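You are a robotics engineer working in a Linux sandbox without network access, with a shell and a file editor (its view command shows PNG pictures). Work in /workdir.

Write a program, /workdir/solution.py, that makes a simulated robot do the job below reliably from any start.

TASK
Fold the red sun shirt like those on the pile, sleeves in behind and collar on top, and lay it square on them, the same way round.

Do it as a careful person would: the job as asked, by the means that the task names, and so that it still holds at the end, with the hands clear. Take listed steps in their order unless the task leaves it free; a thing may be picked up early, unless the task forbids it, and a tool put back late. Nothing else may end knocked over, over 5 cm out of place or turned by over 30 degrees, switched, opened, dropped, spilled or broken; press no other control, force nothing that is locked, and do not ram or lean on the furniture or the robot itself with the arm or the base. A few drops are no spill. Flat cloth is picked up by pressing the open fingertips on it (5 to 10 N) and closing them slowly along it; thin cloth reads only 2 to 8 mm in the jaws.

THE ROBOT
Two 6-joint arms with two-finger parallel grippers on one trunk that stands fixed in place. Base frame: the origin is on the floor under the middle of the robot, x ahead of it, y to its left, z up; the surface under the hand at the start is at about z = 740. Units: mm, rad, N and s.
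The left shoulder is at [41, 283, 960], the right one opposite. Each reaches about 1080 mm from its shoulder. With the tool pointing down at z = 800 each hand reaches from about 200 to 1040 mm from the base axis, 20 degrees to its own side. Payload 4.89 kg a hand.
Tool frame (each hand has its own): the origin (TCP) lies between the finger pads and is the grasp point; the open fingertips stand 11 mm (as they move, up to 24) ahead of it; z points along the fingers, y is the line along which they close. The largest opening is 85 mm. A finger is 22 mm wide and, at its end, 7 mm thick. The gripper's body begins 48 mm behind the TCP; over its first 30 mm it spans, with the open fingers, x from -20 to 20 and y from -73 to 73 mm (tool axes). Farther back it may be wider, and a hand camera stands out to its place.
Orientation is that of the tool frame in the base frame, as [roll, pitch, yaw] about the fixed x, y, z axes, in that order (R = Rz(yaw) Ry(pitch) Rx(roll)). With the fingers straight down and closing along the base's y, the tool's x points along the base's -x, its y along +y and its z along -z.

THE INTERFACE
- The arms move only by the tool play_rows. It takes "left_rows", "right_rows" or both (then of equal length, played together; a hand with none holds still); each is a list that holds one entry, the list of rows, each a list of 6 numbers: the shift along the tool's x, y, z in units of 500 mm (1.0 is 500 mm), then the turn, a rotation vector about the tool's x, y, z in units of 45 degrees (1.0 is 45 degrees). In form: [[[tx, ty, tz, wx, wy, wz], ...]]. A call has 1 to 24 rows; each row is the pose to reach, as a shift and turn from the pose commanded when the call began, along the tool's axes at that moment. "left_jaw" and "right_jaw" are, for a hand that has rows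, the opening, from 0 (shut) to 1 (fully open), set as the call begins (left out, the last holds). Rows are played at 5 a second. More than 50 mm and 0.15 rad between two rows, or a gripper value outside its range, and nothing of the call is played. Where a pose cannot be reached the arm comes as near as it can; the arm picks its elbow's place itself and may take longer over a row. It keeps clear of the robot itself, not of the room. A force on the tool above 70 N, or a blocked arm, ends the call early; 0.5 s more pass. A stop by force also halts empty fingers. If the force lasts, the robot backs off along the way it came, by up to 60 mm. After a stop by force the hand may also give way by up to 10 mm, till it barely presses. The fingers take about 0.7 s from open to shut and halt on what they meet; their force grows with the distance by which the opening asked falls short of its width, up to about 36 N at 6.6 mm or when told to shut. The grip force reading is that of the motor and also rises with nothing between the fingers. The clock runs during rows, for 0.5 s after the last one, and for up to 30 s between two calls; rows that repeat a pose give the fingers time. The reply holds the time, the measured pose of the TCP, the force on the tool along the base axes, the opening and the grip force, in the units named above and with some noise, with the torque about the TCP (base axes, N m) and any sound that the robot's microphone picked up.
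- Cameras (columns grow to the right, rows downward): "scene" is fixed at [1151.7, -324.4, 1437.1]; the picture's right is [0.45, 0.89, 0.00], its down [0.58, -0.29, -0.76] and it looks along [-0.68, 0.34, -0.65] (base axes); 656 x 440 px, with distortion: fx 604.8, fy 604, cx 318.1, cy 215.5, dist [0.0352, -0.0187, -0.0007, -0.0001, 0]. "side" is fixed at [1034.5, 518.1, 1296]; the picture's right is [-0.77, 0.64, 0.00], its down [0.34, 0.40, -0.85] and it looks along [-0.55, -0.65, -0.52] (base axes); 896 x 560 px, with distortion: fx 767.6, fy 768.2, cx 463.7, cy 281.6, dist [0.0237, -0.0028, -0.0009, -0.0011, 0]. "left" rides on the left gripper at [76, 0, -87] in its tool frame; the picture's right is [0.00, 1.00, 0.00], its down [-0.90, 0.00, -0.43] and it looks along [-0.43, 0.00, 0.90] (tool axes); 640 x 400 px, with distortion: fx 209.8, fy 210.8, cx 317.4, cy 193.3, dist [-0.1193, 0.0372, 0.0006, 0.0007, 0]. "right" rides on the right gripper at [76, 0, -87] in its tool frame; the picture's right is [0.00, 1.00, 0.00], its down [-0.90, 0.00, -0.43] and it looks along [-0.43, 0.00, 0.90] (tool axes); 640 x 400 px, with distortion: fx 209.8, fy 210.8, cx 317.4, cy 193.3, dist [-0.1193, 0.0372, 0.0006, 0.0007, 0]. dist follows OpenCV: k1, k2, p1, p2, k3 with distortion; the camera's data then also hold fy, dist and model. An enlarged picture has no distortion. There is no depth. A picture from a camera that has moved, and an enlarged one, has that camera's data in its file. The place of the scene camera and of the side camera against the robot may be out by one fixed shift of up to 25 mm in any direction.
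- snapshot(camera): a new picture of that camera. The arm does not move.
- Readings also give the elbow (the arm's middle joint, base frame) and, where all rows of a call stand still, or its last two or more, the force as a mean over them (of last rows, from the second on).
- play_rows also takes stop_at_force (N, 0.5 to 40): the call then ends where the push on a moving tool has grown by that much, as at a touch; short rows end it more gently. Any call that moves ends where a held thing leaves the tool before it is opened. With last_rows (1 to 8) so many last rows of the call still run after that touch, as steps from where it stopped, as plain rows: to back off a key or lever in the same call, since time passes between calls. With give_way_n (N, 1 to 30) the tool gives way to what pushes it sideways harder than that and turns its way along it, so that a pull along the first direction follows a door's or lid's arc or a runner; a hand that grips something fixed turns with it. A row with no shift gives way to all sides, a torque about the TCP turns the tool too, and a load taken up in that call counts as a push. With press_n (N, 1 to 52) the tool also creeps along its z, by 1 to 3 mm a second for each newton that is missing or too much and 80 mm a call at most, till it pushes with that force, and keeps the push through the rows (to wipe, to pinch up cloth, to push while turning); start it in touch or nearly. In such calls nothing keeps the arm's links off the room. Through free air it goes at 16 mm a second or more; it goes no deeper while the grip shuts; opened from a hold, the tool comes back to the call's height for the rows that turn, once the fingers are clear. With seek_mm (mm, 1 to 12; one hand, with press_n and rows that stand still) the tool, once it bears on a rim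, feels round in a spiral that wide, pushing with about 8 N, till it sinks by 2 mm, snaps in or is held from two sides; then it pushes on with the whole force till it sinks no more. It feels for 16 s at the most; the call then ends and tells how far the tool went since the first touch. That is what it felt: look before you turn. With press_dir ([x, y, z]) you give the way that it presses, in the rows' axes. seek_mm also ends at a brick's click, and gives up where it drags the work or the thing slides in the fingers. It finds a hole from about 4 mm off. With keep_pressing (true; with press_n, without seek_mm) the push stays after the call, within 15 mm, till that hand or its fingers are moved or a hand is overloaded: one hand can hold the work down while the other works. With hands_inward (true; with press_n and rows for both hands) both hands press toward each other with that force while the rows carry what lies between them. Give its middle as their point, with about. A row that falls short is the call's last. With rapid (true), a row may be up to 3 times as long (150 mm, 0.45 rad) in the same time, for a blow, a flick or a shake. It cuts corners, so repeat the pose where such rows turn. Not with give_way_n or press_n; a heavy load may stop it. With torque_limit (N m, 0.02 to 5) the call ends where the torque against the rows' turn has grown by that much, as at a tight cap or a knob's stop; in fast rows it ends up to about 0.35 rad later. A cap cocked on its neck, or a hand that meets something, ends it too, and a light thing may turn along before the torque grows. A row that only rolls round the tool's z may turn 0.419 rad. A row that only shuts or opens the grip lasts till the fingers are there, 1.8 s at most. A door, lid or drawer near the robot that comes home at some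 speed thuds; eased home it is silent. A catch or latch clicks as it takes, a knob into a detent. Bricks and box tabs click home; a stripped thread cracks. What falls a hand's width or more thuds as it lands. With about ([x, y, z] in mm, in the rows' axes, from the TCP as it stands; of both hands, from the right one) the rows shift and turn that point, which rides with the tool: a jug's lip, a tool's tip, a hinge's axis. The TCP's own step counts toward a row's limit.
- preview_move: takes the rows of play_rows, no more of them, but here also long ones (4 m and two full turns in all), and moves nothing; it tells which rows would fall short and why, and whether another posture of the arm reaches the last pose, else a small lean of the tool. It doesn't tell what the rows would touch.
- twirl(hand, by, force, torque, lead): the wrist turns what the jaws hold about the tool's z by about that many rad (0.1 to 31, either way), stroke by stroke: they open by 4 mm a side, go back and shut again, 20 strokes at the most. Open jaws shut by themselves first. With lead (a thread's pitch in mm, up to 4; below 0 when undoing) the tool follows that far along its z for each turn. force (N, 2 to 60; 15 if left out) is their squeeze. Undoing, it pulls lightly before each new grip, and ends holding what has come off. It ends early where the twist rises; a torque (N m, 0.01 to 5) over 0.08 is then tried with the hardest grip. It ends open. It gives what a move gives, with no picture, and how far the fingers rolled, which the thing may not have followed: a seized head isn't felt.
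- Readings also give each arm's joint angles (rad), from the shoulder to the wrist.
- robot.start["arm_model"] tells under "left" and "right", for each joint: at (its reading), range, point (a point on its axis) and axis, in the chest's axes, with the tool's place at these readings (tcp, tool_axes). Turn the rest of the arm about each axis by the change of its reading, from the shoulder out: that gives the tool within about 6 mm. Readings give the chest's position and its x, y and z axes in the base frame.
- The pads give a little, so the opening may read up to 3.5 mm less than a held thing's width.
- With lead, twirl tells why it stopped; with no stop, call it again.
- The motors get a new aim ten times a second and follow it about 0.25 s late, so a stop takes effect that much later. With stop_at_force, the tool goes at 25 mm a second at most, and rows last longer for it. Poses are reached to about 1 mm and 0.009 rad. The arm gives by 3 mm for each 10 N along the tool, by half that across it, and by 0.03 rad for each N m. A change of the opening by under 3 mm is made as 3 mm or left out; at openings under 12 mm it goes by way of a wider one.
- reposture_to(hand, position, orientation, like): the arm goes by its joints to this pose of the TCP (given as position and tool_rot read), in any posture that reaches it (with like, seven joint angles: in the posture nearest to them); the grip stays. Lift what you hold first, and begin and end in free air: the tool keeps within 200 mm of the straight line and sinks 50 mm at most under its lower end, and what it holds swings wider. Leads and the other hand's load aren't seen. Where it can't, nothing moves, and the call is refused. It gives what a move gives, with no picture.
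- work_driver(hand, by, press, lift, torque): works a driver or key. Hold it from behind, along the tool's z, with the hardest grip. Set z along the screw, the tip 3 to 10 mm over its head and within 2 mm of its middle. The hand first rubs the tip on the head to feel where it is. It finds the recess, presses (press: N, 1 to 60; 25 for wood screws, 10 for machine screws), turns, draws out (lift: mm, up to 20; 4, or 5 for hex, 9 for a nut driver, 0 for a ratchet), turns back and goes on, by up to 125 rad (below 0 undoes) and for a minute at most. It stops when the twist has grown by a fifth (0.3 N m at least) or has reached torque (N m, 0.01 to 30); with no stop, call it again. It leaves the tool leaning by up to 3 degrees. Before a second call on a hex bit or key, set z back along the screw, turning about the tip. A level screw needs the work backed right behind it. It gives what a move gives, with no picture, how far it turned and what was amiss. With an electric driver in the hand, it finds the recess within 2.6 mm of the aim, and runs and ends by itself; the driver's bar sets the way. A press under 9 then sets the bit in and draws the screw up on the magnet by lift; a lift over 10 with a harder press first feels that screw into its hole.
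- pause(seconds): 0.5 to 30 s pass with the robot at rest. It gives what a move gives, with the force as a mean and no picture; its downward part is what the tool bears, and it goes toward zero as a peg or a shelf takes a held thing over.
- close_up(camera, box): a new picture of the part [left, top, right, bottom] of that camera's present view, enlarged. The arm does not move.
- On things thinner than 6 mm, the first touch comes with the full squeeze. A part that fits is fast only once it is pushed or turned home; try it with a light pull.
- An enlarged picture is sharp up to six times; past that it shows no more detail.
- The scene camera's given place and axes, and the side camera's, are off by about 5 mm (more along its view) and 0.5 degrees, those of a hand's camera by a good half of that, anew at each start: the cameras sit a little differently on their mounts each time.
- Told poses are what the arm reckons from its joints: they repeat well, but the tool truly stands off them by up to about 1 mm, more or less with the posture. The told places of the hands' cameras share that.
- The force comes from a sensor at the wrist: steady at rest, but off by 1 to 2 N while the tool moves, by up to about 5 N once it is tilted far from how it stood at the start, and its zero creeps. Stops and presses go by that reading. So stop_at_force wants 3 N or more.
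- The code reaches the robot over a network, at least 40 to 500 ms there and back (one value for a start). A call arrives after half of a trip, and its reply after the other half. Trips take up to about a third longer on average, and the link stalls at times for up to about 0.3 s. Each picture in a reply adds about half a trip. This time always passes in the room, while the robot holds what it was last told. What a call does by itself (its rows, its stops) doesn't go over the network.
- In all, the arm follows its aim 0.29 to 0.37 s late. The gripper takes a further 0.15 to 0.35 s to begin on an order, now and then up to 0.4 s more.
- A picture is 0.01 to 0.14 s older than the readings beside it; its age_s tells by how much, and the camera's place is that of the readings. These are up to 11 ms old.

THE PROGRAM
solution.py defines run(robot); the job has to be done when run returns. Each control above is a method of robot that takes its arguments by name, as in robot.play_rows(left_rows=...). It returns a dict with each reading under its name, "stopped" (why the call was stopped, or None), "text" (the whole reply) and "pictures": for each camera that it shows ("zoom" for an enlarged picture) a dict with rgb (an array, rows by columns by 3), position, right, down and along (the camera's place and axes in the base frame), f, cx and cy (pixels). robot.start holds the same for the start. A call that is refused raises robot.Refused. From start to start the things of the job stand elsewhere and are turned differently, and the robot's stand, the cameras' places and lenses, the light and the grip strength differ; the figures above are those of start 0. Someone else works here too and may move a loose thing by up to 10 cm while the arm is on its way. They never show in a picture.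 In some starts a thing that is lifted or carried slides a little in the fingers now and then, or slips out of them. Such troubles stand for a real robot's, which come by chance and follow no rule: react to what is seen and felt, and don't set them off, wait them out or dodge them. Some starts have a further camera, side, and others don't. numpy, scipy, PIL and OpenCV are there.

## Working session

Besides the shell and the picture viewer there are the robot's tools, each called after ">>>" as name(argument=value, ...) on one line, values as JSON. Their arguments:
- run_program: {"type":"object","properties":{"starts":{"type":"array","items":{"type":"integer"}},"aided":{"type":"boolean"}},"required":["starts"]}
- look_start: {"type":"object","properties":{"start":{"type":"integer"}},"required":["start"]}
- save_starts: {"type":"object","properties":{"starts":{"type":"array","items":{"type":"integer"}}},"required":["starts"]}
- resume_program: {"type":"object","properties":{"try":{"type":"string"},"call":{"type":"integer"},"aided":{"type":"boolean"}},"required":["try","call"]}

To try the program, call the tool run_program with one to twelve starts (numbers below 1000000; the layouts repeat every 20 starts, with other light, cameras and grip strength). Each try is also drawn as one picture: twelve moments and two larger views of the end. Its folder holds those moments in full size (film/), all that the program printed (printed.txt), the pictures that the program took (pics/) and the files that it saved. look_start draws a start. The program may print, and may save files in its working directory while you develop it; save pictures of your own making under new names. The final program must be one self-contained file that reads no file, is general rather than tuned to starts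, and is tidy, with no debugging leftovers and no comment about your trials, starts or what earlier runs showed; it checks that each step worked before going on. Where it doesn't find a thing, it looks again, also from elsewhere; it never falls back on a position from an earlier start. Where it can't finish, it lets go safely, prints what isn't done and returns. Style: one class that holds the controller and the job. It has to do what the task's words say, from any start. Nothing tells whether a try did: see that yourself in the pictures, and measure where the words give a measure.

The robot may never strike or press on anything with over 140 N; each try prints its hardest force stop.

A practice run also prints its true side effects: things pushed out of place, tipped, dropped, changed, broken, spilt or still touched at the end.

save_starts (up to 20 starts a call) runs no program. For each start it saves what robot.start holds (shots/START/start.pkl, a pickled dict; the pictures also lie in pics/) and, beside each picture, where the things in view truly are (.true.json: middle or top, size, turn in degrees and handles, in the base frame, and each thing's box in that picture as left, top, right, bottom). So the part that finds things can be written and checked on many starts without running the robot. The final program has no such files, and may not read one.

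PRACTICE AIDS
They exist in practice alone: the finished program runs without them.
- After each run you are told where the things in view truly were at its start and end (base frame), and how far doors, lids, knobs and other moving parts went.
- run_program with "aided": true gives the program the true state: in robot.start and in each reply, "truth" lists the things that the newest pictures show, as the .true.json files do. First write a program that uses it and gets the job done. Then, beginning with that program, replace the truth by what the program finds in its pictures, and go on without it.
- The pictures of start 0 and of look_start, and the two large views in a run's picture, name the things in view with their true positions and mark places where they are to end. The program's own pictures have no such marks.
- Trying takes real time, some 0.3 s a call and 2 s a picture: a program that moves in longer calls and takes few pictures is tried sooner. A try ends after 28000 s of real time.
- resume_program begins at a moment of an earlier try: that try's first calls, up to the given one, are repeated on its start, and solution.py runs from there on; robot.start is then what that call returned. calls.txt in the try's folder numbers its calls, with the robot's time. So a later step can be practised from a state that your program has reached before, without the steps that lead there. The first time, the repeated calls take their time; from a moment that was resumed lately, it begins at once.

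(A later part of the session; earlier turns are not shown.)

```bash
cd /workdir; sed -n 430,850p src/c_job.py
```

```text
    @staticmethod
    def pair(yaws, middle, height, angle, half, lean=None):
        """A stop for two hands that hold the shirt between them and face that way."""
        stop = {}
        for hand, side in zip(HANDS, (1, -1)):
            yaw = yaws[hand] + angle
            stop[hand] = (at(middle + side * half * towards(angle + 90), height),
                          yaw if lean is None else attitude(yaw, lean * towards(angle)))
        return stop

    def hang(self, left, right, across=False):
        """Lifts the shirt by two points and pulls it taut: the hands' yaws and half their span, or None.

        The fingers close across the line between the points if asked to, else as suits the arms."""
        spots = {hand: self.nearest_usable(hand, target) for hand, target in zip(HANDS, (left, right))}
        if any(spot is None for spot in spots.values()):
            return None
        middle, half = (spots['left'] + spots['right']) / 2, distance(*spots.values()) / 2
        angle = wrap(bearing(spots['left'] - spots['right']) - 90)
        if abs(angle) > 115:
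            return None
        grips, strain = self.grips(spots, *((angle, 20) if across else (angle + 90, 90)), -angle)
        yaws = {hand: yaw_and_lean(grips[hand][1])[0] - angle for hand in HANDS}
        aloft = np.array([self.near_edge + 160, max(95, self.pile_left() + 50 + half)])
        stops = [self.pair(yaws, middle + 25 * unit(aloft - middle), 80, angle, 0.97 * half),
                 self.pair(yaws, aloft + [15, -25], 300, 0.55 * angle, 0.95 * half),
                 self.pair(yaws, aloft, HANGING, -5, 0.95 * half)]
        if max(strain, self.route(stops, grips)[1]) >= FORBIDDEN:
            return None
        self.pinch(grips, HANDS, top=15)
        self.carry(HANDS, stops)
        spans = np.linspace(0.95 * half, max(275, half), 8)[1:]
        self.play([{hand: (tip, self.pose[hand][1]) for hand, (tip, _) in self.pair(yaws, aloft, HANGING, -5, span).items()}
                   for span in spans], stop_at_force=3)
        if not all(self.holds(hand) for hand in HANDS):
            raise Trouble('the cloth slipped from the fingers')
        return yaws, distance(self.spot('left'), self.spot('right')) / 2 - 6

    def lay_toward_robot(self, yaws, half):
        """Touches the hanging shirt down far off and draws it flat toward the table's near edge."""
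        lane = max(70, self.pile_left() + max(240, half + 50))
        end = np.array([self.near_edge + 43, lane + 25])
        ways = []
        for far in range(1085, 940, -15):
            ways.append([self.pair(yaws, np.array([900, lane + 10]), HANGING - 5, -5, half),
                         self.pair(yaws, np.array([far, lane]), 440, -5, half),
                         self.pair(yaws, np.array([far, lane]), 395, -5, half),
                         self.pair(yaws, end + [107, -5], 70, -3, half, 45),
                         self.pair(yaws, end + [42, 0], 25, -1, half, 40),
                         self.pair(yaws, end, 14, 0, half, 40)])
        self.carry(HANDS, *ways, step=46)
        self.release(HANDS)

    def lay_sideways(self, yaws, half, shake_out):
        """Lays the shirt that hangs by its hem across the table, collar to the left.

        Sleeves hang toward the side that lay underneath. To shake them out, the other side is set down first."""
        lane = Frame(np.array([self.near_edge + 208, max(-66, self.pile_left() + 66)]), 85)
        ways = []
        for far in min(470, self.left_edge - 150 - lane.origin[1]) - np.arange(0, 80, 15):
            path = [(far - 230, HANGING)]
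            if shake_out:
                path += [(far - 230, 410), (far - 20, 190), (far - 20, 330)]
            path += [(far, 445), (far - 10, 395), (100, 70), (0, 15)]
            ways.append([self.pair(yaws, place(lane, (along, 0)), height, lane.angle - 180, half)
                         for along, height in path])
        self.carry(HANDS, *ways, step=46)
        self.release(HANDS)

    def lay_by_two(self, spots):
        """Stretches the shirt between two points and lays it down; tells whether the hands could reach."""
        left, right = sorted(spots, key=lambda spot: -spot[1])
        hold = self.hang(left, right) or self.hang(right, left)
        if hold:
            self.lay_toward_robot(*hold)
            self.laid = 'pair'
        return bool(hold)

    def lay_by_hem(self, facing, front_up):
        """Lays the shirt out by its hem, turning it over if its front is up and the hands can swap corners."""
        left, right = (corner(self.sight.points, facing + off) for off in (45, -45))
        if front_up and (hold := self.hang(right + 5 * towards(facing), left + 5 * towards(facing), across=True)):
            self.lay_sideways(*hold, False)
        elif hold := self.hang(left, right):
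            self.lay_sideways(*hold, not front_up)
        self.laid = 'hem' if hold else None
        return bool(hold)

    def likely_ends(self, laid, sleeves):
        """Two points to stretch the shirt between, its sleeves where they can be told; or None."""
        points, sure = self.sight.points, [sleeve for sleeve in sleeves if sleeve.score > 0.35]
        if len(sure) == 2:
            return [sleeve.spot for sleeve in sure]
        for spot in self.held if laid else []:
            if sure and (distance(spot, sure[0].other) < 160 or laid == 'strip' and distance(spot, sure[0].spot) > 300):
                return [spot, sure[0].spot]
        if laid == 'strip':
            return [self.held[0], corner(points, bearing(points.mean(0) - self.held[0]))]
        if laid == 'hem':
            return [corner(points, 30), corner(points, 150)]
        return None

    def open_up(self):
        """Makes the move that brings the shirt nearest to lying flat, by what shows and how it was last laid."""
        laid, self.laid = self.laid, None
        self.hem_lays = self.hem_lays + 1 if laid == 'hem' else 0
        if laid in HEM_FACES and self.hem_lays < 3:
            score, facing = find_hem(self.sight, HEM_FACES[laid])
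            # Laid by its sleeves, the shirt has its top turned over, so the sun then tells nothing.
            front_up = self.sight.letters or self.sight.sun and laid != 'pair'
            if score > (0.5 if laid == 'pair' else 0.15) and self.lay_by_hem(facing, front_up):
                return
        sleeves = find_sleeves(self.sight)
        ends = self.likely_ends(laid, sleeves)
        if ends and distance(*ends) > 150 and self.lay_by_two(ends):
            return
        odds = [(sleeve.score * self.chance.uniform(0.5, 1), sleeve.spot) for sleeve in sleeves]
        guesses = [spot for score, spot in sorted(odds, key=lambda odd: -odd[0]) if score > 0.08]
        guesses += [corner(self.sight.points, angle) for angle in self.angles]
        self.angles = self.angles[1:] + self.angles[:1]
        if not any(self.lay_by_one(guess) for guess in guesses):
            raise Trouble('the shirt is out of reach')

    def spread(self):
        """Works on the shirt till it lies flat with its back up, and gives its frame."""
        while self.rounds < ROUNDS:
            self.rounds += 1
            if self.covered:
                self.attempt(self.clear_pile, self.let_go)
            self.look()
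            frame, flatness = fit_flat(self.sight)
            if not self.sight.sun and flatness > max(0.5, 0.74 - 0.005 * self.rounds):
                self.laid = None
                return frame
            self.open_up()
        raise Trouble('it could not be spread out')

    # ----- folding -----

    def plan_fold(self, paths, closing, leeway, steady, arc, landing):
        """The strain, the pinches and the stops for taking cloth through a low arc along each hand's (from, to)."""
        shifts = {hand: end - start for hand, (start, end) in paths.items()}
        grips, strain = self.grips({hand: path[0] for hand, path in paths.items()}, closing, leeway,
                                   shifts=shifts if steady else None)
        stops = [{hand: (at(grips[hand][0][:2] + shift * (1 - np.cos(turn)) / 2,
                            10 + (landing - 10) * turn / np.pi + arc * np.linalg.norm(shift) / 2 * np.sin(turn)),
                         grips[hand][1] if steady else yaw_and_lean(grips[hand][1])[0])
                  for hand, shift in shifts.items()} for turn in np.radians([25, 50, 75, 100, 125, 150, 177])]
        return max(strain, self.route(stops, grips)[1]), grips, stops

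    def turn_over(self, moves, closing, arc, landing):
        """Turns cloth over along each (from, to) of moves, and gives the hands that then still hold it.

        The cloth stays smoothest if the fingers close squarely across its edge and keep their lean."""
        for leeway, steady in ((10, True), (20, True), (10, False), (30, False), (50, False)):
            strain, grips, stops = min((self.plan_fold(dict(zip(hands, moves)), closing, leeway, steady, arc, landing)
                                        for hands in (HANDS, HANDS[::-1])), key=lambda plan: plan[0])
            if strain < FORBIDDEN:
                hands = list(stops[0])
                self.pinch(grips, hands, top=landing)
                self.carry(hands, stops, step=25)
                return hands
        raise Trouble('a fold is out of reach')

    def refit(self, frame, outlines):
        """Looks at the shirt and gives its frame anew, by its collar and some other outlines."""
        self.look(8)
        frame, fits = fit_outlines(self.sight, frame, [(COLLAR, 7), *outlines], 24, 6)
        if fits[0] < 0.4:
            raise Trouble('the collar no longer lies flat')
        return frame

    def crease(self, levels):
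        """How far from the middle a side's crease belongs at levels of u. It tapers, so that the hem ends up hidden."""
        return self.pile.half_width + np.interp(levels, (HEM_U, -60), (-12, 1))

    def crease_error(self, hand, frame, side):
        """How much too far out the crease lies beside a hand that holds the side, as that hand's camera sees it."""
        levels = local(frame, self.spot(hand))[0].clip(-370, -110) + np.arange(-40, 41, 10)
        points = GRID[morph(cloth_mask(plan_view(self.snapshot(hand), 9)), cv2.MORPH_OPEN, 8)]
        errors = profile(points, frame, side, levels) - self.crease(levels)
        print('crease', hand, levels[4].round(), errors.round().astype(int).tolist())
        return np.median(errors) if abs(np.median(errors)) < 45 else None

    def fold_side(self, frame, side):
        """Folds a side in by its sleeve and its hem: first a little short, then as far as the crease needs."""
        uv = local(frame, np.concatenate([self.usable(hand) for hand in HANDS])) * [1, side]
        moves = []
        for part, angle, bend in zip((uv[:, 0] > -235, uv[:, 0] <= -235), (70, 120), (20, 0)):
            u, v = corner(uv[part], angle)
            moves.append(place(frame, [(u, side * v), (u, side * (2 * self.crease(u) + bend + SHORT - v))]))
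        hands = self.turn_over(moves, frame.angle + 90, 0.55, 15)
        errors = {hand: self.crease_error(hand, frame, side) for hand in hands}
        inward = np.append(-side * towards(frame.angle + 90), 0)
        self.carry(hands, [{hand: (self.pose[hand][0] + inward * (SHORT if error is None else np.clip(2 * error, -10, 55)),
                                   self.pose[hand][1]) for hand, error in errors.items()}], step=15)
        if PROBE:
            self.errors = [self.crease_error(hand, frame, side) for hand in hands]
        self.release(hands)

    def turn_cuff_in(self, frame, side):
        """Turns in a cuff that has fallen back over the crease, if one shows as a step in the outline."""
        levels = np.arange(-35, -160, -4)
        reach = profile(self.sight.points, frame, side, levels)
        first = np.argmax(reach[4:] - reach[:-4])
        crease, cuff = reach[first], reach[first + 4:first + 9].max()
        if reach[first + 4] - crease < 7:
            return False
        spot = levels[first] - 24, side * max(crease + 13, cuff - 8)
        self.release(self.turn_over([place(frame, [spot, (-115, -side * 5)])], frame.angle, 0.6, 22))
        return True

    def slide_shirt_near(self, frame):
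        """Slides the shirt by its folded side to the table's near edge, so that its far side is in easy reach."""
        goal = Frame(np.array([self.near_edge + 14 + self.pile.half_width, frame.origin[1]]), 90)
        self.slide({hand: (place(frame, uv), place(goal, uv)) for hand, uv in zip(HANDS, ((-80, 66), (-350, 58)))}, 0, 6, 5)
        return goal

    def fold_sides(self, frame):
        """Folds both sides in with their sleeves, the near one first; gives the shirt's frame."""
        levels = np.arange(-40, -400, -20)
        outlines = [(SHOULDER * MIRROR, 8), (SIDE * MIRROR, 14)]
        for side in (1, -1):
            self.fold_side(frame, side)
            frame = self.refit(self.slide_shirt_near(frame) if side == 1 else frame, outlines)
            if self.turn_cuff_in(frame, side):
                frame = self.refit(frame, outlines)
            made = profile(self.sight.points, frame, side, levels)
            print('made', side, made.round().astype(int).tolist())
            if np.abs(made - self.crease(levels))[:10].max() > 18 or made.max() > self.pile.half_width + 18:
                raise Trouble('a side did not fold in straight')
            outlines = [(np.stack([levels, side * made], -1), 6)]
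        return frame

    def fold_hem(self, frame):
        """Folds the hem up to the shoulders; gives the frame of the packet, at the middle of that fold."""
        left, right = (profile(self.sight.points, frame, side, (-50, -80, -110, -360, -380, -400)) for side in (1, -1))
        upper, lower = ((left - right) / 2).reshape(2, 3).mean(1)
        uv = local(frame, self.usable('right'))
        fold, moves = COLLAR_U - self.pile.length + FOLD_SHIFT, []
        for v in (60, -60):
            u = uv[np.abs(uv[:, 1] - lower - v) < 8, 0].min(initial=0) + 12
            moves.append(place(frame, [(u, lower + v), (2 * fold - u - 37, upper + v)]))
        self.release(self.turn_over(moves, frame.angle, 0.6, 25))
        return frame

    def find_packet(self, frame):
        """Looks at the folded shirt, which lies about in that frame; gives the frame at the middle of its fold."""
        self.look(14)
        angle = min(frame.angle + np.arange(-10, 10.1, 0.5),
                    key=lambda a: np.ptp(np.percentile(self.sight.points @ towards(a + 90), [3, 97])))
        frame = Frame(frame.origin, angle)
        u, v = local(frame, self.sight.points).T
        middle = np.percentile(v, [3, 97]).mean()
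        fold = u[np.abs(v - middle) < 40].min()
        length, width = u.max() - fold, np.ptp(v)
        print('packet', round(length), round(width), round(middle), round(len(u) * CELL ** 2 / (length * width), 2))
        if (abs(length + FOLD_SHIFT - self.pile.length) > 25 or abs(width - 2 * self.pile.half_width) > 25
                or len(u) * CELL ** 2 < 0.78 * length * width):
            raise Trouble('the packet is not the shape of the pile')
        return Frame(place(frame, (fold, middle)), angle)

    # ----- stacking -----

    def fold_grips(self, packet, facing):
        """Poses for pinching the packet's fold, and the same as holds in a frame there that faces the given way."""
        frame = Frame(place(packet, (13, 0)), facing)
        grips, strain = self.grips({hand: place(frame, (0, side * FOLD_GRIP)) for hand, side in zip(HANDS, (1, -1))},
                                   facing, 0, -facing / 2)
        if strain >= FORBIDDEN:
            raise Trouble('the packet is out of reach')
        unturn = Rotation.from_euler('z', -facing, degrees=True).as_matrix()
        return grips, {hand: (local(frame, tip[:2]), unturn @ axes) for hand, (tip, axes) in grips.items()}

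    def by_fold(self, holds, frame, along, height, lean):
        """A stop at which the hands keep their holds and lean forward by about so much, and its strain."""
        turns = np.array([(-ahead, frame.angle + skew) for ahead in range(0, 81, 5) for skew in range(-35, 36, 5)])
        costs = 0.3 * (turns[:, 0] + lean) ** 2 + (turns[:, 1] - frame.angle) ** 2
        turns = Rotation.from_euler('yz', turns, degrees=True).as_matrix()
        return self.settle({hand: (np.tile(at(place(frame, offset + [along, 0]), height), (len(turns), 1)),
                                   turns @ axes, costs) for hand, (offset, axes) in holds.items()})

    def drape_stops(self, holds, fold):
        """The stops for laying the hanging packet on a pile with that fold, and their worst strain."""
        stops = [self.by_fold(holds, fold, along, self.pile.height + height, lean) for along, height, lean in DRAPE]
        return [stop for stop, _ in stops], max(strain for _, strain in stops)

    def draw_pile_near(self, holds):
        """Slides the pile toward the robot under a light press, if the left arm can't reach its far end."""
        if not self.find_pile_again(self.pile.sun.origin):
            raise Trouble('the pile was lost from sight')
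        self.home = self.home or self.pile
        folds = (Frame(place(self.home.fold, (-nearer, 0)), self.pile.fold.angle) for nearer in range(0, 180, 10))
        goal = next((fold for fold in folds if self.drape_stops(holds, fold)[1] < EASY), None)
        if goal is None:
            raise Trouble('the pile is out of reach')
        shift, middle = goal.origin - self.pile.fold.origin, self.pile.corners.mean(0)
        if distance(shift, 0) > 5:
            self.slide({'right': (middle, middle + shift + 14 * unit(shift))}, goal.angle, self.pile.height, 8)
            self.pile = self.pile.shifted(shift)
            if not self.find_pile_again(self.pile.sun.origin):
                raise Trouble('the pile was lost from sight')

    def push_pile_back(self):
        """Slides the pile back to where it stood, with the fingertips low against it; tells whether it had to."""
        length = local(self.pile.fold, self.home.fold.origin)[0] if self.home else 0.0
        if length < 12:
            return False
        fold = self.pile.fold
        axes = attitude(fold.angle, 35 * towards(fold.angle))
        above, before, end, clear, away = ({'right': (at(place(fold, (along, 0)), height), axes)} for along, height in
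                                           ((-50, 120), (-45, 1), (length + 3, 1), (length - 40, 8), (length - 45, 130)))
        self.move_empty({'left': ASIDE['left'], **above}, jaws={'right': FULL_OPENING})
        self.travel([before, end], step=16, anyhow=True)
        self.pile = self.pile.shifted(length * towards(fold.angle))
        self.move_empty(clear)
        self.move_empty(away)
        return True

    def clear_pile(self):
        """Takes the shirt off the pile if it lies there, and puts the pile back in its place."""
        self.move_empty({'left': ASIDE['left']})
        if not self.find_pile_again(self.pile.sun.origin):
            grips, _ = self.grips({'right': self.pile.sun.origin}, self.pile.fold.angle + 90, 90)
            self.pinch(grips, ['right'], 40, self.pile.height + 45, self.pile.height)
            self.carry(['right'], [{'right': (at(self.spot('right'), 420), self.yaw('right'))}])
            self.lay_strip('right')
            if not self.find_pile_again(self.pile.sun.origin):
                raise Trouble('the shirt did not come off the pile')
        self.covered = False
        self.push_pile_back()

    def drape(self, holds, packet):
        """Lifts the packet that the hands hold, turns it, and lays it on the pile from its collar to its fold."""
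        halfway = Frame((packet.origin + self.pile.corners.mean(0)) / 2, (packet.angle + self.pile.fold.angle) / 2)
        approach = [self.by_fold(holds, *stop)[0] for stop in
                    ((packet, -30, 90, 0), (packet, -55, 190, 0), (packet, -30, 290, 0), (halfway, 0, 300, 30))]
        stops = self.drape_stops(holds, self.pile.fold)[0]
        self.covered = True
        self.carry(HANDS, approach + stops[:1], step=32)
        self.carry(HANDS, stops[1:], step=22)
        self.stay(HANDS, {hand: 36 for hand in HANDS})
        self.travel([self.by_fold(holds, self.pile.fold, -50, self.pile.height + height, lean)[0]
                     for height, lean in ((38, 45), (130, 30))], step=25, anyhow=True)
        self.move_empty({'left': ASIDE['left']})

    def find_shirt_on_pile(self):
        """The frame of the shirt's print, where it lies face up and flat on the pile."""
        top = self.view_stack(self.pile.sun.origin)
        if top is None or not 10 < top.height - self.pile.seen_height < 52:
            raise Trouble('it does not lie flat on the pile')
        return top.sun

    def check_edges(self):
        sides, ends = self.overhang()
        if sides > 15 or ends > 21:
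            raise Trouble('cloth sticks out over the pile')

    def stack(self, frame):
        """Lays the packet on the pile with its front up, and sees that it lies square and the pile is in its place."""
        packet = self.find_packet(frame)
        facing = wrap(packet.angle + 180)
        self.draw_pile_near(self.fold_grips(packet, facing)[1])
        packet = self.find_packet(frame)
        grips, holds = self.fold_grips(packet, facing)
        self.pinch(grips, HANDS, 40, 25)
        self.drape(holds, Frame(packet.origin, facing))
        sun = self.find_shirt_on_pile()
        offset, turn = local(self.pile.sun, sun.origin), wrap(sun.angle - self.pile.sun.angle)
        print('offset', offset.round(), round(turn, 1))
        if np.any(np.abs(offset) > (22, 20)) or abs(turn) > 7:
            raise Trouble('it does not lie square on the pile')
        self.check_edges()
        for _ in range(2):
            if self.push_pile_back():
                sun = self.find_shirt_on_pile()
                angle = sun.angle - turn
                self.pile = self.pile._replace(sun=Frame(place(Frame(sun.origin, angle), -offset), angle))
                self.check_edges()
        if distance(self.pile.sun.origin, self.home.sun.origin) > 40:
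            raise Trouble('the pile is not back in its place')

    # ----- the whole -----

    @staticmethod
    def attempt(*steps):
        """Takes each of the steps, whatever came of the one before."""
        for step in steps:
            with suppress(Trouble):
                step()

    def work(self):
        self.survey()
        while True:
            try:
                self.stack(self.fold_hem(self.fold_sides(self.spread())))
                return
            except Trouble:
                self.attempt(self.let_go)
                if self.rounds >= ROUNDS:
                    raise

    def run(self):
        try:
            self.work()
        except Trouble as trouble:
            print('Not done: the shirt does not lie neatly folded on the pile, because %s.' % trouble)
            self.attempt(self.let_go, self.push_pile_back)
        self.attempt(lambda: self.move_empty(ASIDE, jaws={hand: FULL_OPENING for hand in HANDS}))


def run(robot):
    Job(robot).run()
```

```bash
cd /workdir; cat src/z_dev.py; cat build.sh
```

```text
# ===== development wrapper =====
import sys, time, pickle, os, traceback
RESUME = None
TROUBLES = 0
BARE = False
ROUNDS = 12


def _r(x):
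    return np.round(np.asarray(x, float)).astype(int).tolist()


def _pile(p):
    if len(p) == 6:
        return Pile(Frame(p[0], p[1][1]), p[2], p[2] - 6, p[3], p[4])
    if np.ndim(p[4]):
        return Pile(Frame(*p[0]), p[1], p[1] - 6, p[2], p[3])
    return Pile(Frame(*p[0]), *p[1:])


class Dev(Job):
    n = 0
    calls = 0

    def ask(s, control, **a):
        s.calls += 1
        r = Job.ask(s, control, **a)
        if control == 'snapshot':
            s.wide = r['pictures'][a['camera']]; s.views = getattr(s, 'views', [])[-1:] + [s.wide]
        if control == 'close_up':
            s.zoom = r['pictures']['zoom']
        for t in r.get('truth') or []:
            if 'own_corners' in t:
                s.truth = t
            else:
                s.others = {**getattr(s, 'others', {}), t['name']: t}
        return r

    def play(s, rows, jaws=None, **how):
        t = time.time(); ok = Job.play(s, rows, jaws, **dict(how)); r = s.reply
        print('    play', s.calls, len(rows), {k: v for k, v in how.items() if k != 'press_dir'} or '', 't', r['time'],
              *['%s %s yaw%.0f lean%.0f e%.0f w%s' % (h[0].upper(), _r(s.measured(h)[0] - [0, 0, 740]), s.yaw(h), np.hypot(*yaw_and_lean(s.pose[h][1])[1]),
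                                              np.linalg.norm(s.measured(h)[0] - rows[-1][h][0]), r[h + '_width']) for h in rows[0]],
              (r['stopped'] or '')[:70] if 'stop_at_force' not in how else '', 'real %.0f' % (time.time() - t))
        for l in r['text'].split('\n'):
            if 'reach' in l or 'sound' in l or 'heard' in l:
                print('   !', l[:200])
        return ok

    def picture(s, view, name, marks=()):
        im = np.ascontiguousarray(view[:400, :840][::-1, ::-1, ::-1].astype('u1'))
        px = lambda p: (int((600 - p[1]) / CELL), int((1160 - p[0]) / CELL))
        for p, c in marks:
            cv2.circle(im, px(p), 4, c, 1)
        s.n += 1
        cv2.imwrite('%02d_%s.png' % (s.n, name), im)

    def look(s, height=6.0):
        Job.look(s, height)
        g = s.sight; marks = []
        t = getattr(s, 'truth', None)
        if t:
            marks = list(zip([*t['own_corners'], t['neck']], [(0, 255, 0)] * 2 + [(255, 0, 0)] * 2 + [(255, 255, 255)]))
        name = str(s.laid) if height == 6 else 'fold'
        s.picture(g.view[:, 280:][:, :560].repeat(1, 0) if 0 else g.view, name, marks)
        state = {k: getattr(s, k) for k in ('near_edge', 'left_edge', 'laid', 'held')}
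        state['pile'] = (tuple(s.pile.sun), *s.pile[1:]); state['home'] = s.home and (tuple(s.home.sun), *s.home[1:])
        pickle.dump(dict(p=s.wide, z=s.zoom, height=height, state=state, truth=t, calls=s.calls), open('st%02d.pkl' % s.n, 'wb'))
        if height == 6:
            fr, flat = fit_flat(g)
            print('LOOK', s.n, 'call', s.calls, 't', s.reply['time'], s.laid, 'sun' * int(g.sun) + '/' + 'letters' * int(g.letters), 'flat %.2f' % flat, _r(fr.origin), round(fr.angle),
                  'sleeves', [('%.2f' % a, _r(b)) for a, b, c in find_sleeves(g)],
                  'hem %.2f %.0f' % find_hem(g, HEM_FACES[s.laid]) if s.laid in HEM_FACES else '')
        else:
            print('LOOK', s.n, 'call', s.calls, 't', s.reply['time'], 'fold')
        if t:
            print('  truth', [_r(c[:2]) for c in t['own_corners']], _r(t['neck']), t['lies_open'])

    def view_stack(s, near):
        r = Job.view_stack(s, near)
        print('STACK', r and (_r(r[0].origin), round(r[0].angle, 1), float(r[1])), 'call', s.calls)
        return r

    def overhang(s):
        s.views = []
        try:
            return Job.overhang(s)
        finally:
            uu, vv = np.meshgrid(np.arange(275, -45, -.8), np.arange(140, -140, -.8), indexing='ij')
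            xy = place(s.pile.fold, np.stack([uu, vv], -1)); ims = []
            for p in s.views:
                px = project(p, np.concatenate([xy, np.full(xy.shape[:2] + (1,), 752 + s.pile.seen_height)], -1)).astype('f4')
                ims.append(cv2.remap(p['rgb'], px[..., 0], px[..., 1], cv2.INTER_CUBIC)[..., ::-1])
            im = np.ascontiguousarray(np.where((vv > 0)[..., None], ims[0], ims[-1]))
            q = lambda u, v: (int((140 - v) / .8), int((275 - u) / .8))
            cv2.rectangle(im, q(s.pile.length, s.pile.half_width), q(0, -s.pile.half_width), (0, 255, 0), 1)
            s.k = getattr(s, 'k', 0) + 1
            cv2.imwrite('s%02d_over.png' % s.k, im)

    def draw_pile_near(s, holds):
        Job.draw_pile_near(s, holds)
        if BARE:
            s.overhang()

    def shot(s, name, centre, half=170, cam=None):
        cam = cam or s.cam
        p = s.robot.snapshot(camera=cam)['pictures'][cam]; s.calls += 2
        c = np.asarray(centre, float); px = project(p, c); r = p['f'] * half / np.linalg.norm(c - p['position'])
        H, W = p['rgb'].shape[:2]
        box = [int(np.clip(v, 0, m)) for v, m in zip((px[0] - r * 1.4, px[1] - r, px[0] + r * 1.4, px[1] + r), (W, H, W, H))]
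        z = s.robot.close_up(camera=cam, box=box)['pictures']['zoom']
        s.k = getattr(s, 'k', 0) + 1
        cv2.imwrite('s%02d_%s.png' % (s.k, name), z['rgb'][..., ::-1])

    def carry(s, hands, *ways, step=45.0):
        Job.carry(s, hands, *ways, step=step)
        if step == 32:
            s.shot('hang', (s.pose['right'][0] + s.pose['left'][0]) / 2 - [0, 0, 130], 170, s.cam)

    def let_go(s):
        if sys.exc_info()[1]:
            print('TROUBLE', sys.exc_info()[1])
            s.troubles = getattr(s, 'troubles', 0) + 1
            if s.troubles > TROUBLES:
                s.rounds = ROUNDS
        Job.let_go(s)


def _traced(name):
    def call(s, *a, **k):
        show = lambda x: (round(float(x), 1) if np.ndim(x) == 0 else _r(x)) if isinstance(x, (np.ndarray, float, np.floating)) else \
            [show(y) for y in x] if isinstance(x, (list, tuple)) else '..' if isinstance(x, dict) else x
        print('  >', name, show(list(a)))
        r = getattr(Job, name)(s, *a, **k)
        if r is not None and r is not True:
            print('  <', name, show(r))
        return r
    return call


for _name in 'measure_pile feel_height lay_by_one lay_by_two lay_by_hem hang turn_over fold_side slide_shirt_near turn_cuff_in fold_sides fold_hem find_packet stack clear_pile push_pile_back'.split():
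    setattr(Dev, _name, _traced(_name))


def after(job):
    pass


def run(robot):
    sys.stdout = open('log.txt', 'w', buffering=1)
    try:
        if RESUME:
            robot.start.setdefault('arm_model', pickle.load(open('/workdir/shots/0/start.pkl', 'rb'))['arm_model'])
        job = Dev(robot)
        job.cam = 'side' if RESUME or 'side' in robot.start['pictures'] else 'scene'
        if RESUME:
            state = pickle.load(open(RESUME, 'rb'))['state']
            state['pile'] = _pile(state['pile']); state['home'] = state.get('home') and _pile(state['home'])
            state['laid'] = {'turn': 'hem'}.get(state['laid'], state['laid'])
            job.__dict__.update(state); job.survey = lambda: None
        job.run()
        job.shot('end', at(job.pile.corners.mean(0), 60), 150)
        print('TRUTH', getattr(job, 'truth', None))
        print('OTHERS', [t for k, t in getattr(job, 'others', {}).items() if 'shirt' in k or 'pile' in k])
        after(job)
        print('END t', job.reply['time'], 'edges', job.near_edge, job.left_edge)
    except Exception:
        print(traceback.format_exc())
cd /workdir/src
cat a_head.py b_vision.py c_job.py > core.py
if [ "$1" = dev ]; then cat core.py z_dev.py > ../solution.py; else cp core.py ../solution.py; fi
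if [ -n "$2" ]; then sed -i "s#^RESUME = None#RESUME = '/workdir/runs/$2'#" ../solution.py; fi
python3 -m py_compile ../solution.py && wc -l ../solution.py
```

```bash
cd /workdir; sed -i 's/^TROUBLES = 0/TROUBLES = 1/; s/^ROUNDS = 12/ROUNDS = 22/' src/z_dev.py; bash build.sh; bash build.sh dev
```

```text
1273 ../solution.py
1443 ../solution.py
```

>>> run_program(starts=[18,19,13,7,5,10])

```text
start 18: the program ran to its end; ended at 398 s after 169 calls; force stops 0; side effects: none; picture: runs/035_start18/film.png
truly, at the start (base frame, mm): red sun shirt middle [822.0, 9.0, 766.0], its own corners (two of the hem, then the upper outer ends) [[840.0, 1.0, 741.0], [806.0, 60.0, 741.0], [784.0, 96.0, 745.0], [888.0, -64.0, 741.0]], the middle of its top edge [822.0, 124.0, 741.0], 24% lying open; folded sun shirt middle [839.0, -335.0, 771.0], turned -108.0 degrees; folded sun shirt middle [846.0, -344.0, 750.0], turned -111.0 degrees
truly, at the end (base frame, mm): red sun shirt middle [867.0, 94.0, 755.0], its own corners (two of the hem, then the upper outer ends) [[1000.0, 120.0, 777.0], [736.0, 58.0, 783.0], [689.0, 64.0, 744.0], [1018.0, 134.0, 741.0]], the middle of its top edge [879.0, 69.0, 741.0], 31% lying open; folded sun shirt middle [839.0, -335.0, 771.0], turned -108.0 degrees; folded sun shirt middle [846.0, -344.0, 750.0], turned -111.0 degrees

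start 19: the program ran to its end; ended at 297 s after 160 calls; force stops 0; side effects: none; picture: runs/035_start19/film.png
truly, at the start (base frame, mm): red sun shirt middle [822.0, 9.0, 766.0], its own corners (two of the hem, then the upper outer ends) [[840.0, 1.0, 741.0], [806.0, 60.0, 741.0], [784.0, 96.0, 745.0], [888.0, -64.0, 741.0]], the middle of its top edge [822.0, 124.0, 741.0], 24% lying open; folded sun shirt middle [893.0, -248.0, 771.0], turned -122.0 degrees; folded sun shirt middle [896.0, -256.0, 750.0], turned -124.0 degrees
truly, at the end (base frame, mm): red sun shirt middle [883.0, -239.0, 796.0], its own corners (two of the hem, then the upper outer ends) [[981.0, -238.0, 787.0], [914.0, -327.0, 789.0], [946.0, -238.0, 799.0], [896.0, -260.0, 794.0]], the middle of its top edge [974.0, -313.0, 783.0], 29% lying open; folded sun shirt middle [895.0, -247.0, 771.0], turned -121.0 degrees; folded sun shirt middle [887.0, -248.0, 750.0], turned -124.0 degrees

start 13: the program ran to its end; ended at 1238 s after 521 calls; force stops 0; side effects: none; picture: runs/035_start13/film.png
truly, at the start (base frame, mm): red sun shirt middle [822.0, 9.0, 766.0], its own corners (two of the hem, then the upper outer ends) [[840.0, 1.0, 741.0], [806.0, 60.0, 741.0], [784.0, 96.0, 745.0], [888.0, -64.0, 741.0]], the middle of its top edge [822.0, 124.0, 741.0], 24% lying open
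truly, at the end (base frame, mm): red sun shirt middle [900.0, -230.0, 794.0], its own corners (two of the hem, then the upper outer ends) [[945.0, -128.0, 742.0], [978.0, -264.0, 801.0], [938.0, -302.0, 804.0], [955.0, -170.0, 794.0]], the middle of its top edge [1017.0, -229.0, 783.0], 31% lying open; folded sun shirt middle [908.0, -233.0, 771.0], turned -74.0 degrees; folded sun shirt middle [921.0, -232.0, 750.0], turned -76.0 degrees

start 7: the program ran to its end; ended at 619 s after 293 calls; force stops 0; side effects: none; picture: runs/035_start7/film.png
truly, at the start (base frame, mm): red sun shirt middle [822.0, 9.0, 766.0], its own corners (two of the hem, then the upper outer ends) [[840.0, 1.0, 741.0], [806.0, 60.0, 741.0], [784.0, 96.0, 745.0], [888.0, -64.0, 741.0]], the middle of its top edge [822.0, 124.0, 741.0], 24% lying open; folded sun shirt middle [822.0, -335.0, 771.0], turned -102.0 degrees; folded sun shirt middle [830.0, -348.0, 750.0], turned -105.0 degrees
truly, at the end (base frame, mm): red sun shirt middle [802.0, 127.0, 766.0], its own corners (two of the hem, then the upper outer ends) [[869.0, 75.0, 749.0], [816.0, 56.0, 751.0], [829.0, 193.0, 741.0], [774.0, 57.0, 744.0]], the middle of its top edge [818.0, 114.0, 743.0], 23% lying open; folded sun shirt middle [829.0, -330.0, 771.0], turned -99.0 degrees; folded sun shirt middle [827.0, -343.0, 750.0], turned -102.0 degrees

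start 5: the program ran to its end; ended at 859 s after 408 calls; force stops 0; side effects: none; picture: runs/035_start5/film.png
truly, at the start (base frame, mm): red sun shirt middle [822.0, 9.0, 766.0], its own corners (two of the hem, then the upper outer ends) [[840.0, 1.0, 741.0], [806.0, 60.0, 741.0], [784.0, 96.0, 745.0], [888.0, -64.0, 741.0]], the middle of its top edge [822.0, 124.0, 741.0], 24% lying open; folded sun shirt middle [857.0, -288.0, 771.0], turned -102.0 degrees; folded sun shirt middle [865.0, -301.0, 750.0], turned -105.0 degrees
truly, at the end (base frame, mm): red sun shirt middle [853.0, -286.0, 796.0], its own corners (two of the hem, then the upper outer ends) [[939.0, -240.0, 784.0], [918.0, -333.0, 788.0], [886.0, -285.0, 798.0], [892.0, -237.0, 808.0]], the middle of its top edge [974.0, -306.0, 782.0], 31% lying open; folded sun shirt middle [863.0, -275.0, 771.0], turned -96.0 degrees; folded sun shirt middle [862.0, -289.0, 750.0], turned -99.0 degrees

start 10: the program ran to its end; ended at 925 s after 414 calls; force stops 0; side effects: none; picture: runs/035_start10/film.png
truly, at the start (base frame, mm): red sun shirt middle [822.0, 9.0, 766.0], its own corners (two of the hem, then the upper outer ends) [[840.0, 1.0, 741.0], [806.0, 60.0, 741.0], [784.0, 96.0, 745.0], [888.0, -64.0, 741.0]], the middle of its top edge [822.0, 124.0, 741.0], 24% lying open; folded sun shirt middle [907.0, -271.0, 771.0], turned -97.0 degrees; folded sun shirt middle [916.0, -287.0, 750.0], turned -100.0 degrees
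truly, at the end (base frame, mm): red sun shirt middle [918.0, -239.0, 792.0], its own corners (two of the hem, then the upper outer ends) [[947.0, -162.0, 781.0], [974.0, -307.0, 786.0], [962.0, -223.0, 786.0], [1000.0, -192.0, 782.0]], the middle of its top edge [1037.0, -268.0, 771.0], 34% lying open; folded sun shirt middle [916.0, -252.0, 771.0], turned -91.0 degrees; folded sun shirt middle [915.0, -260.0, 750.0], turned -93.0 degrees
```

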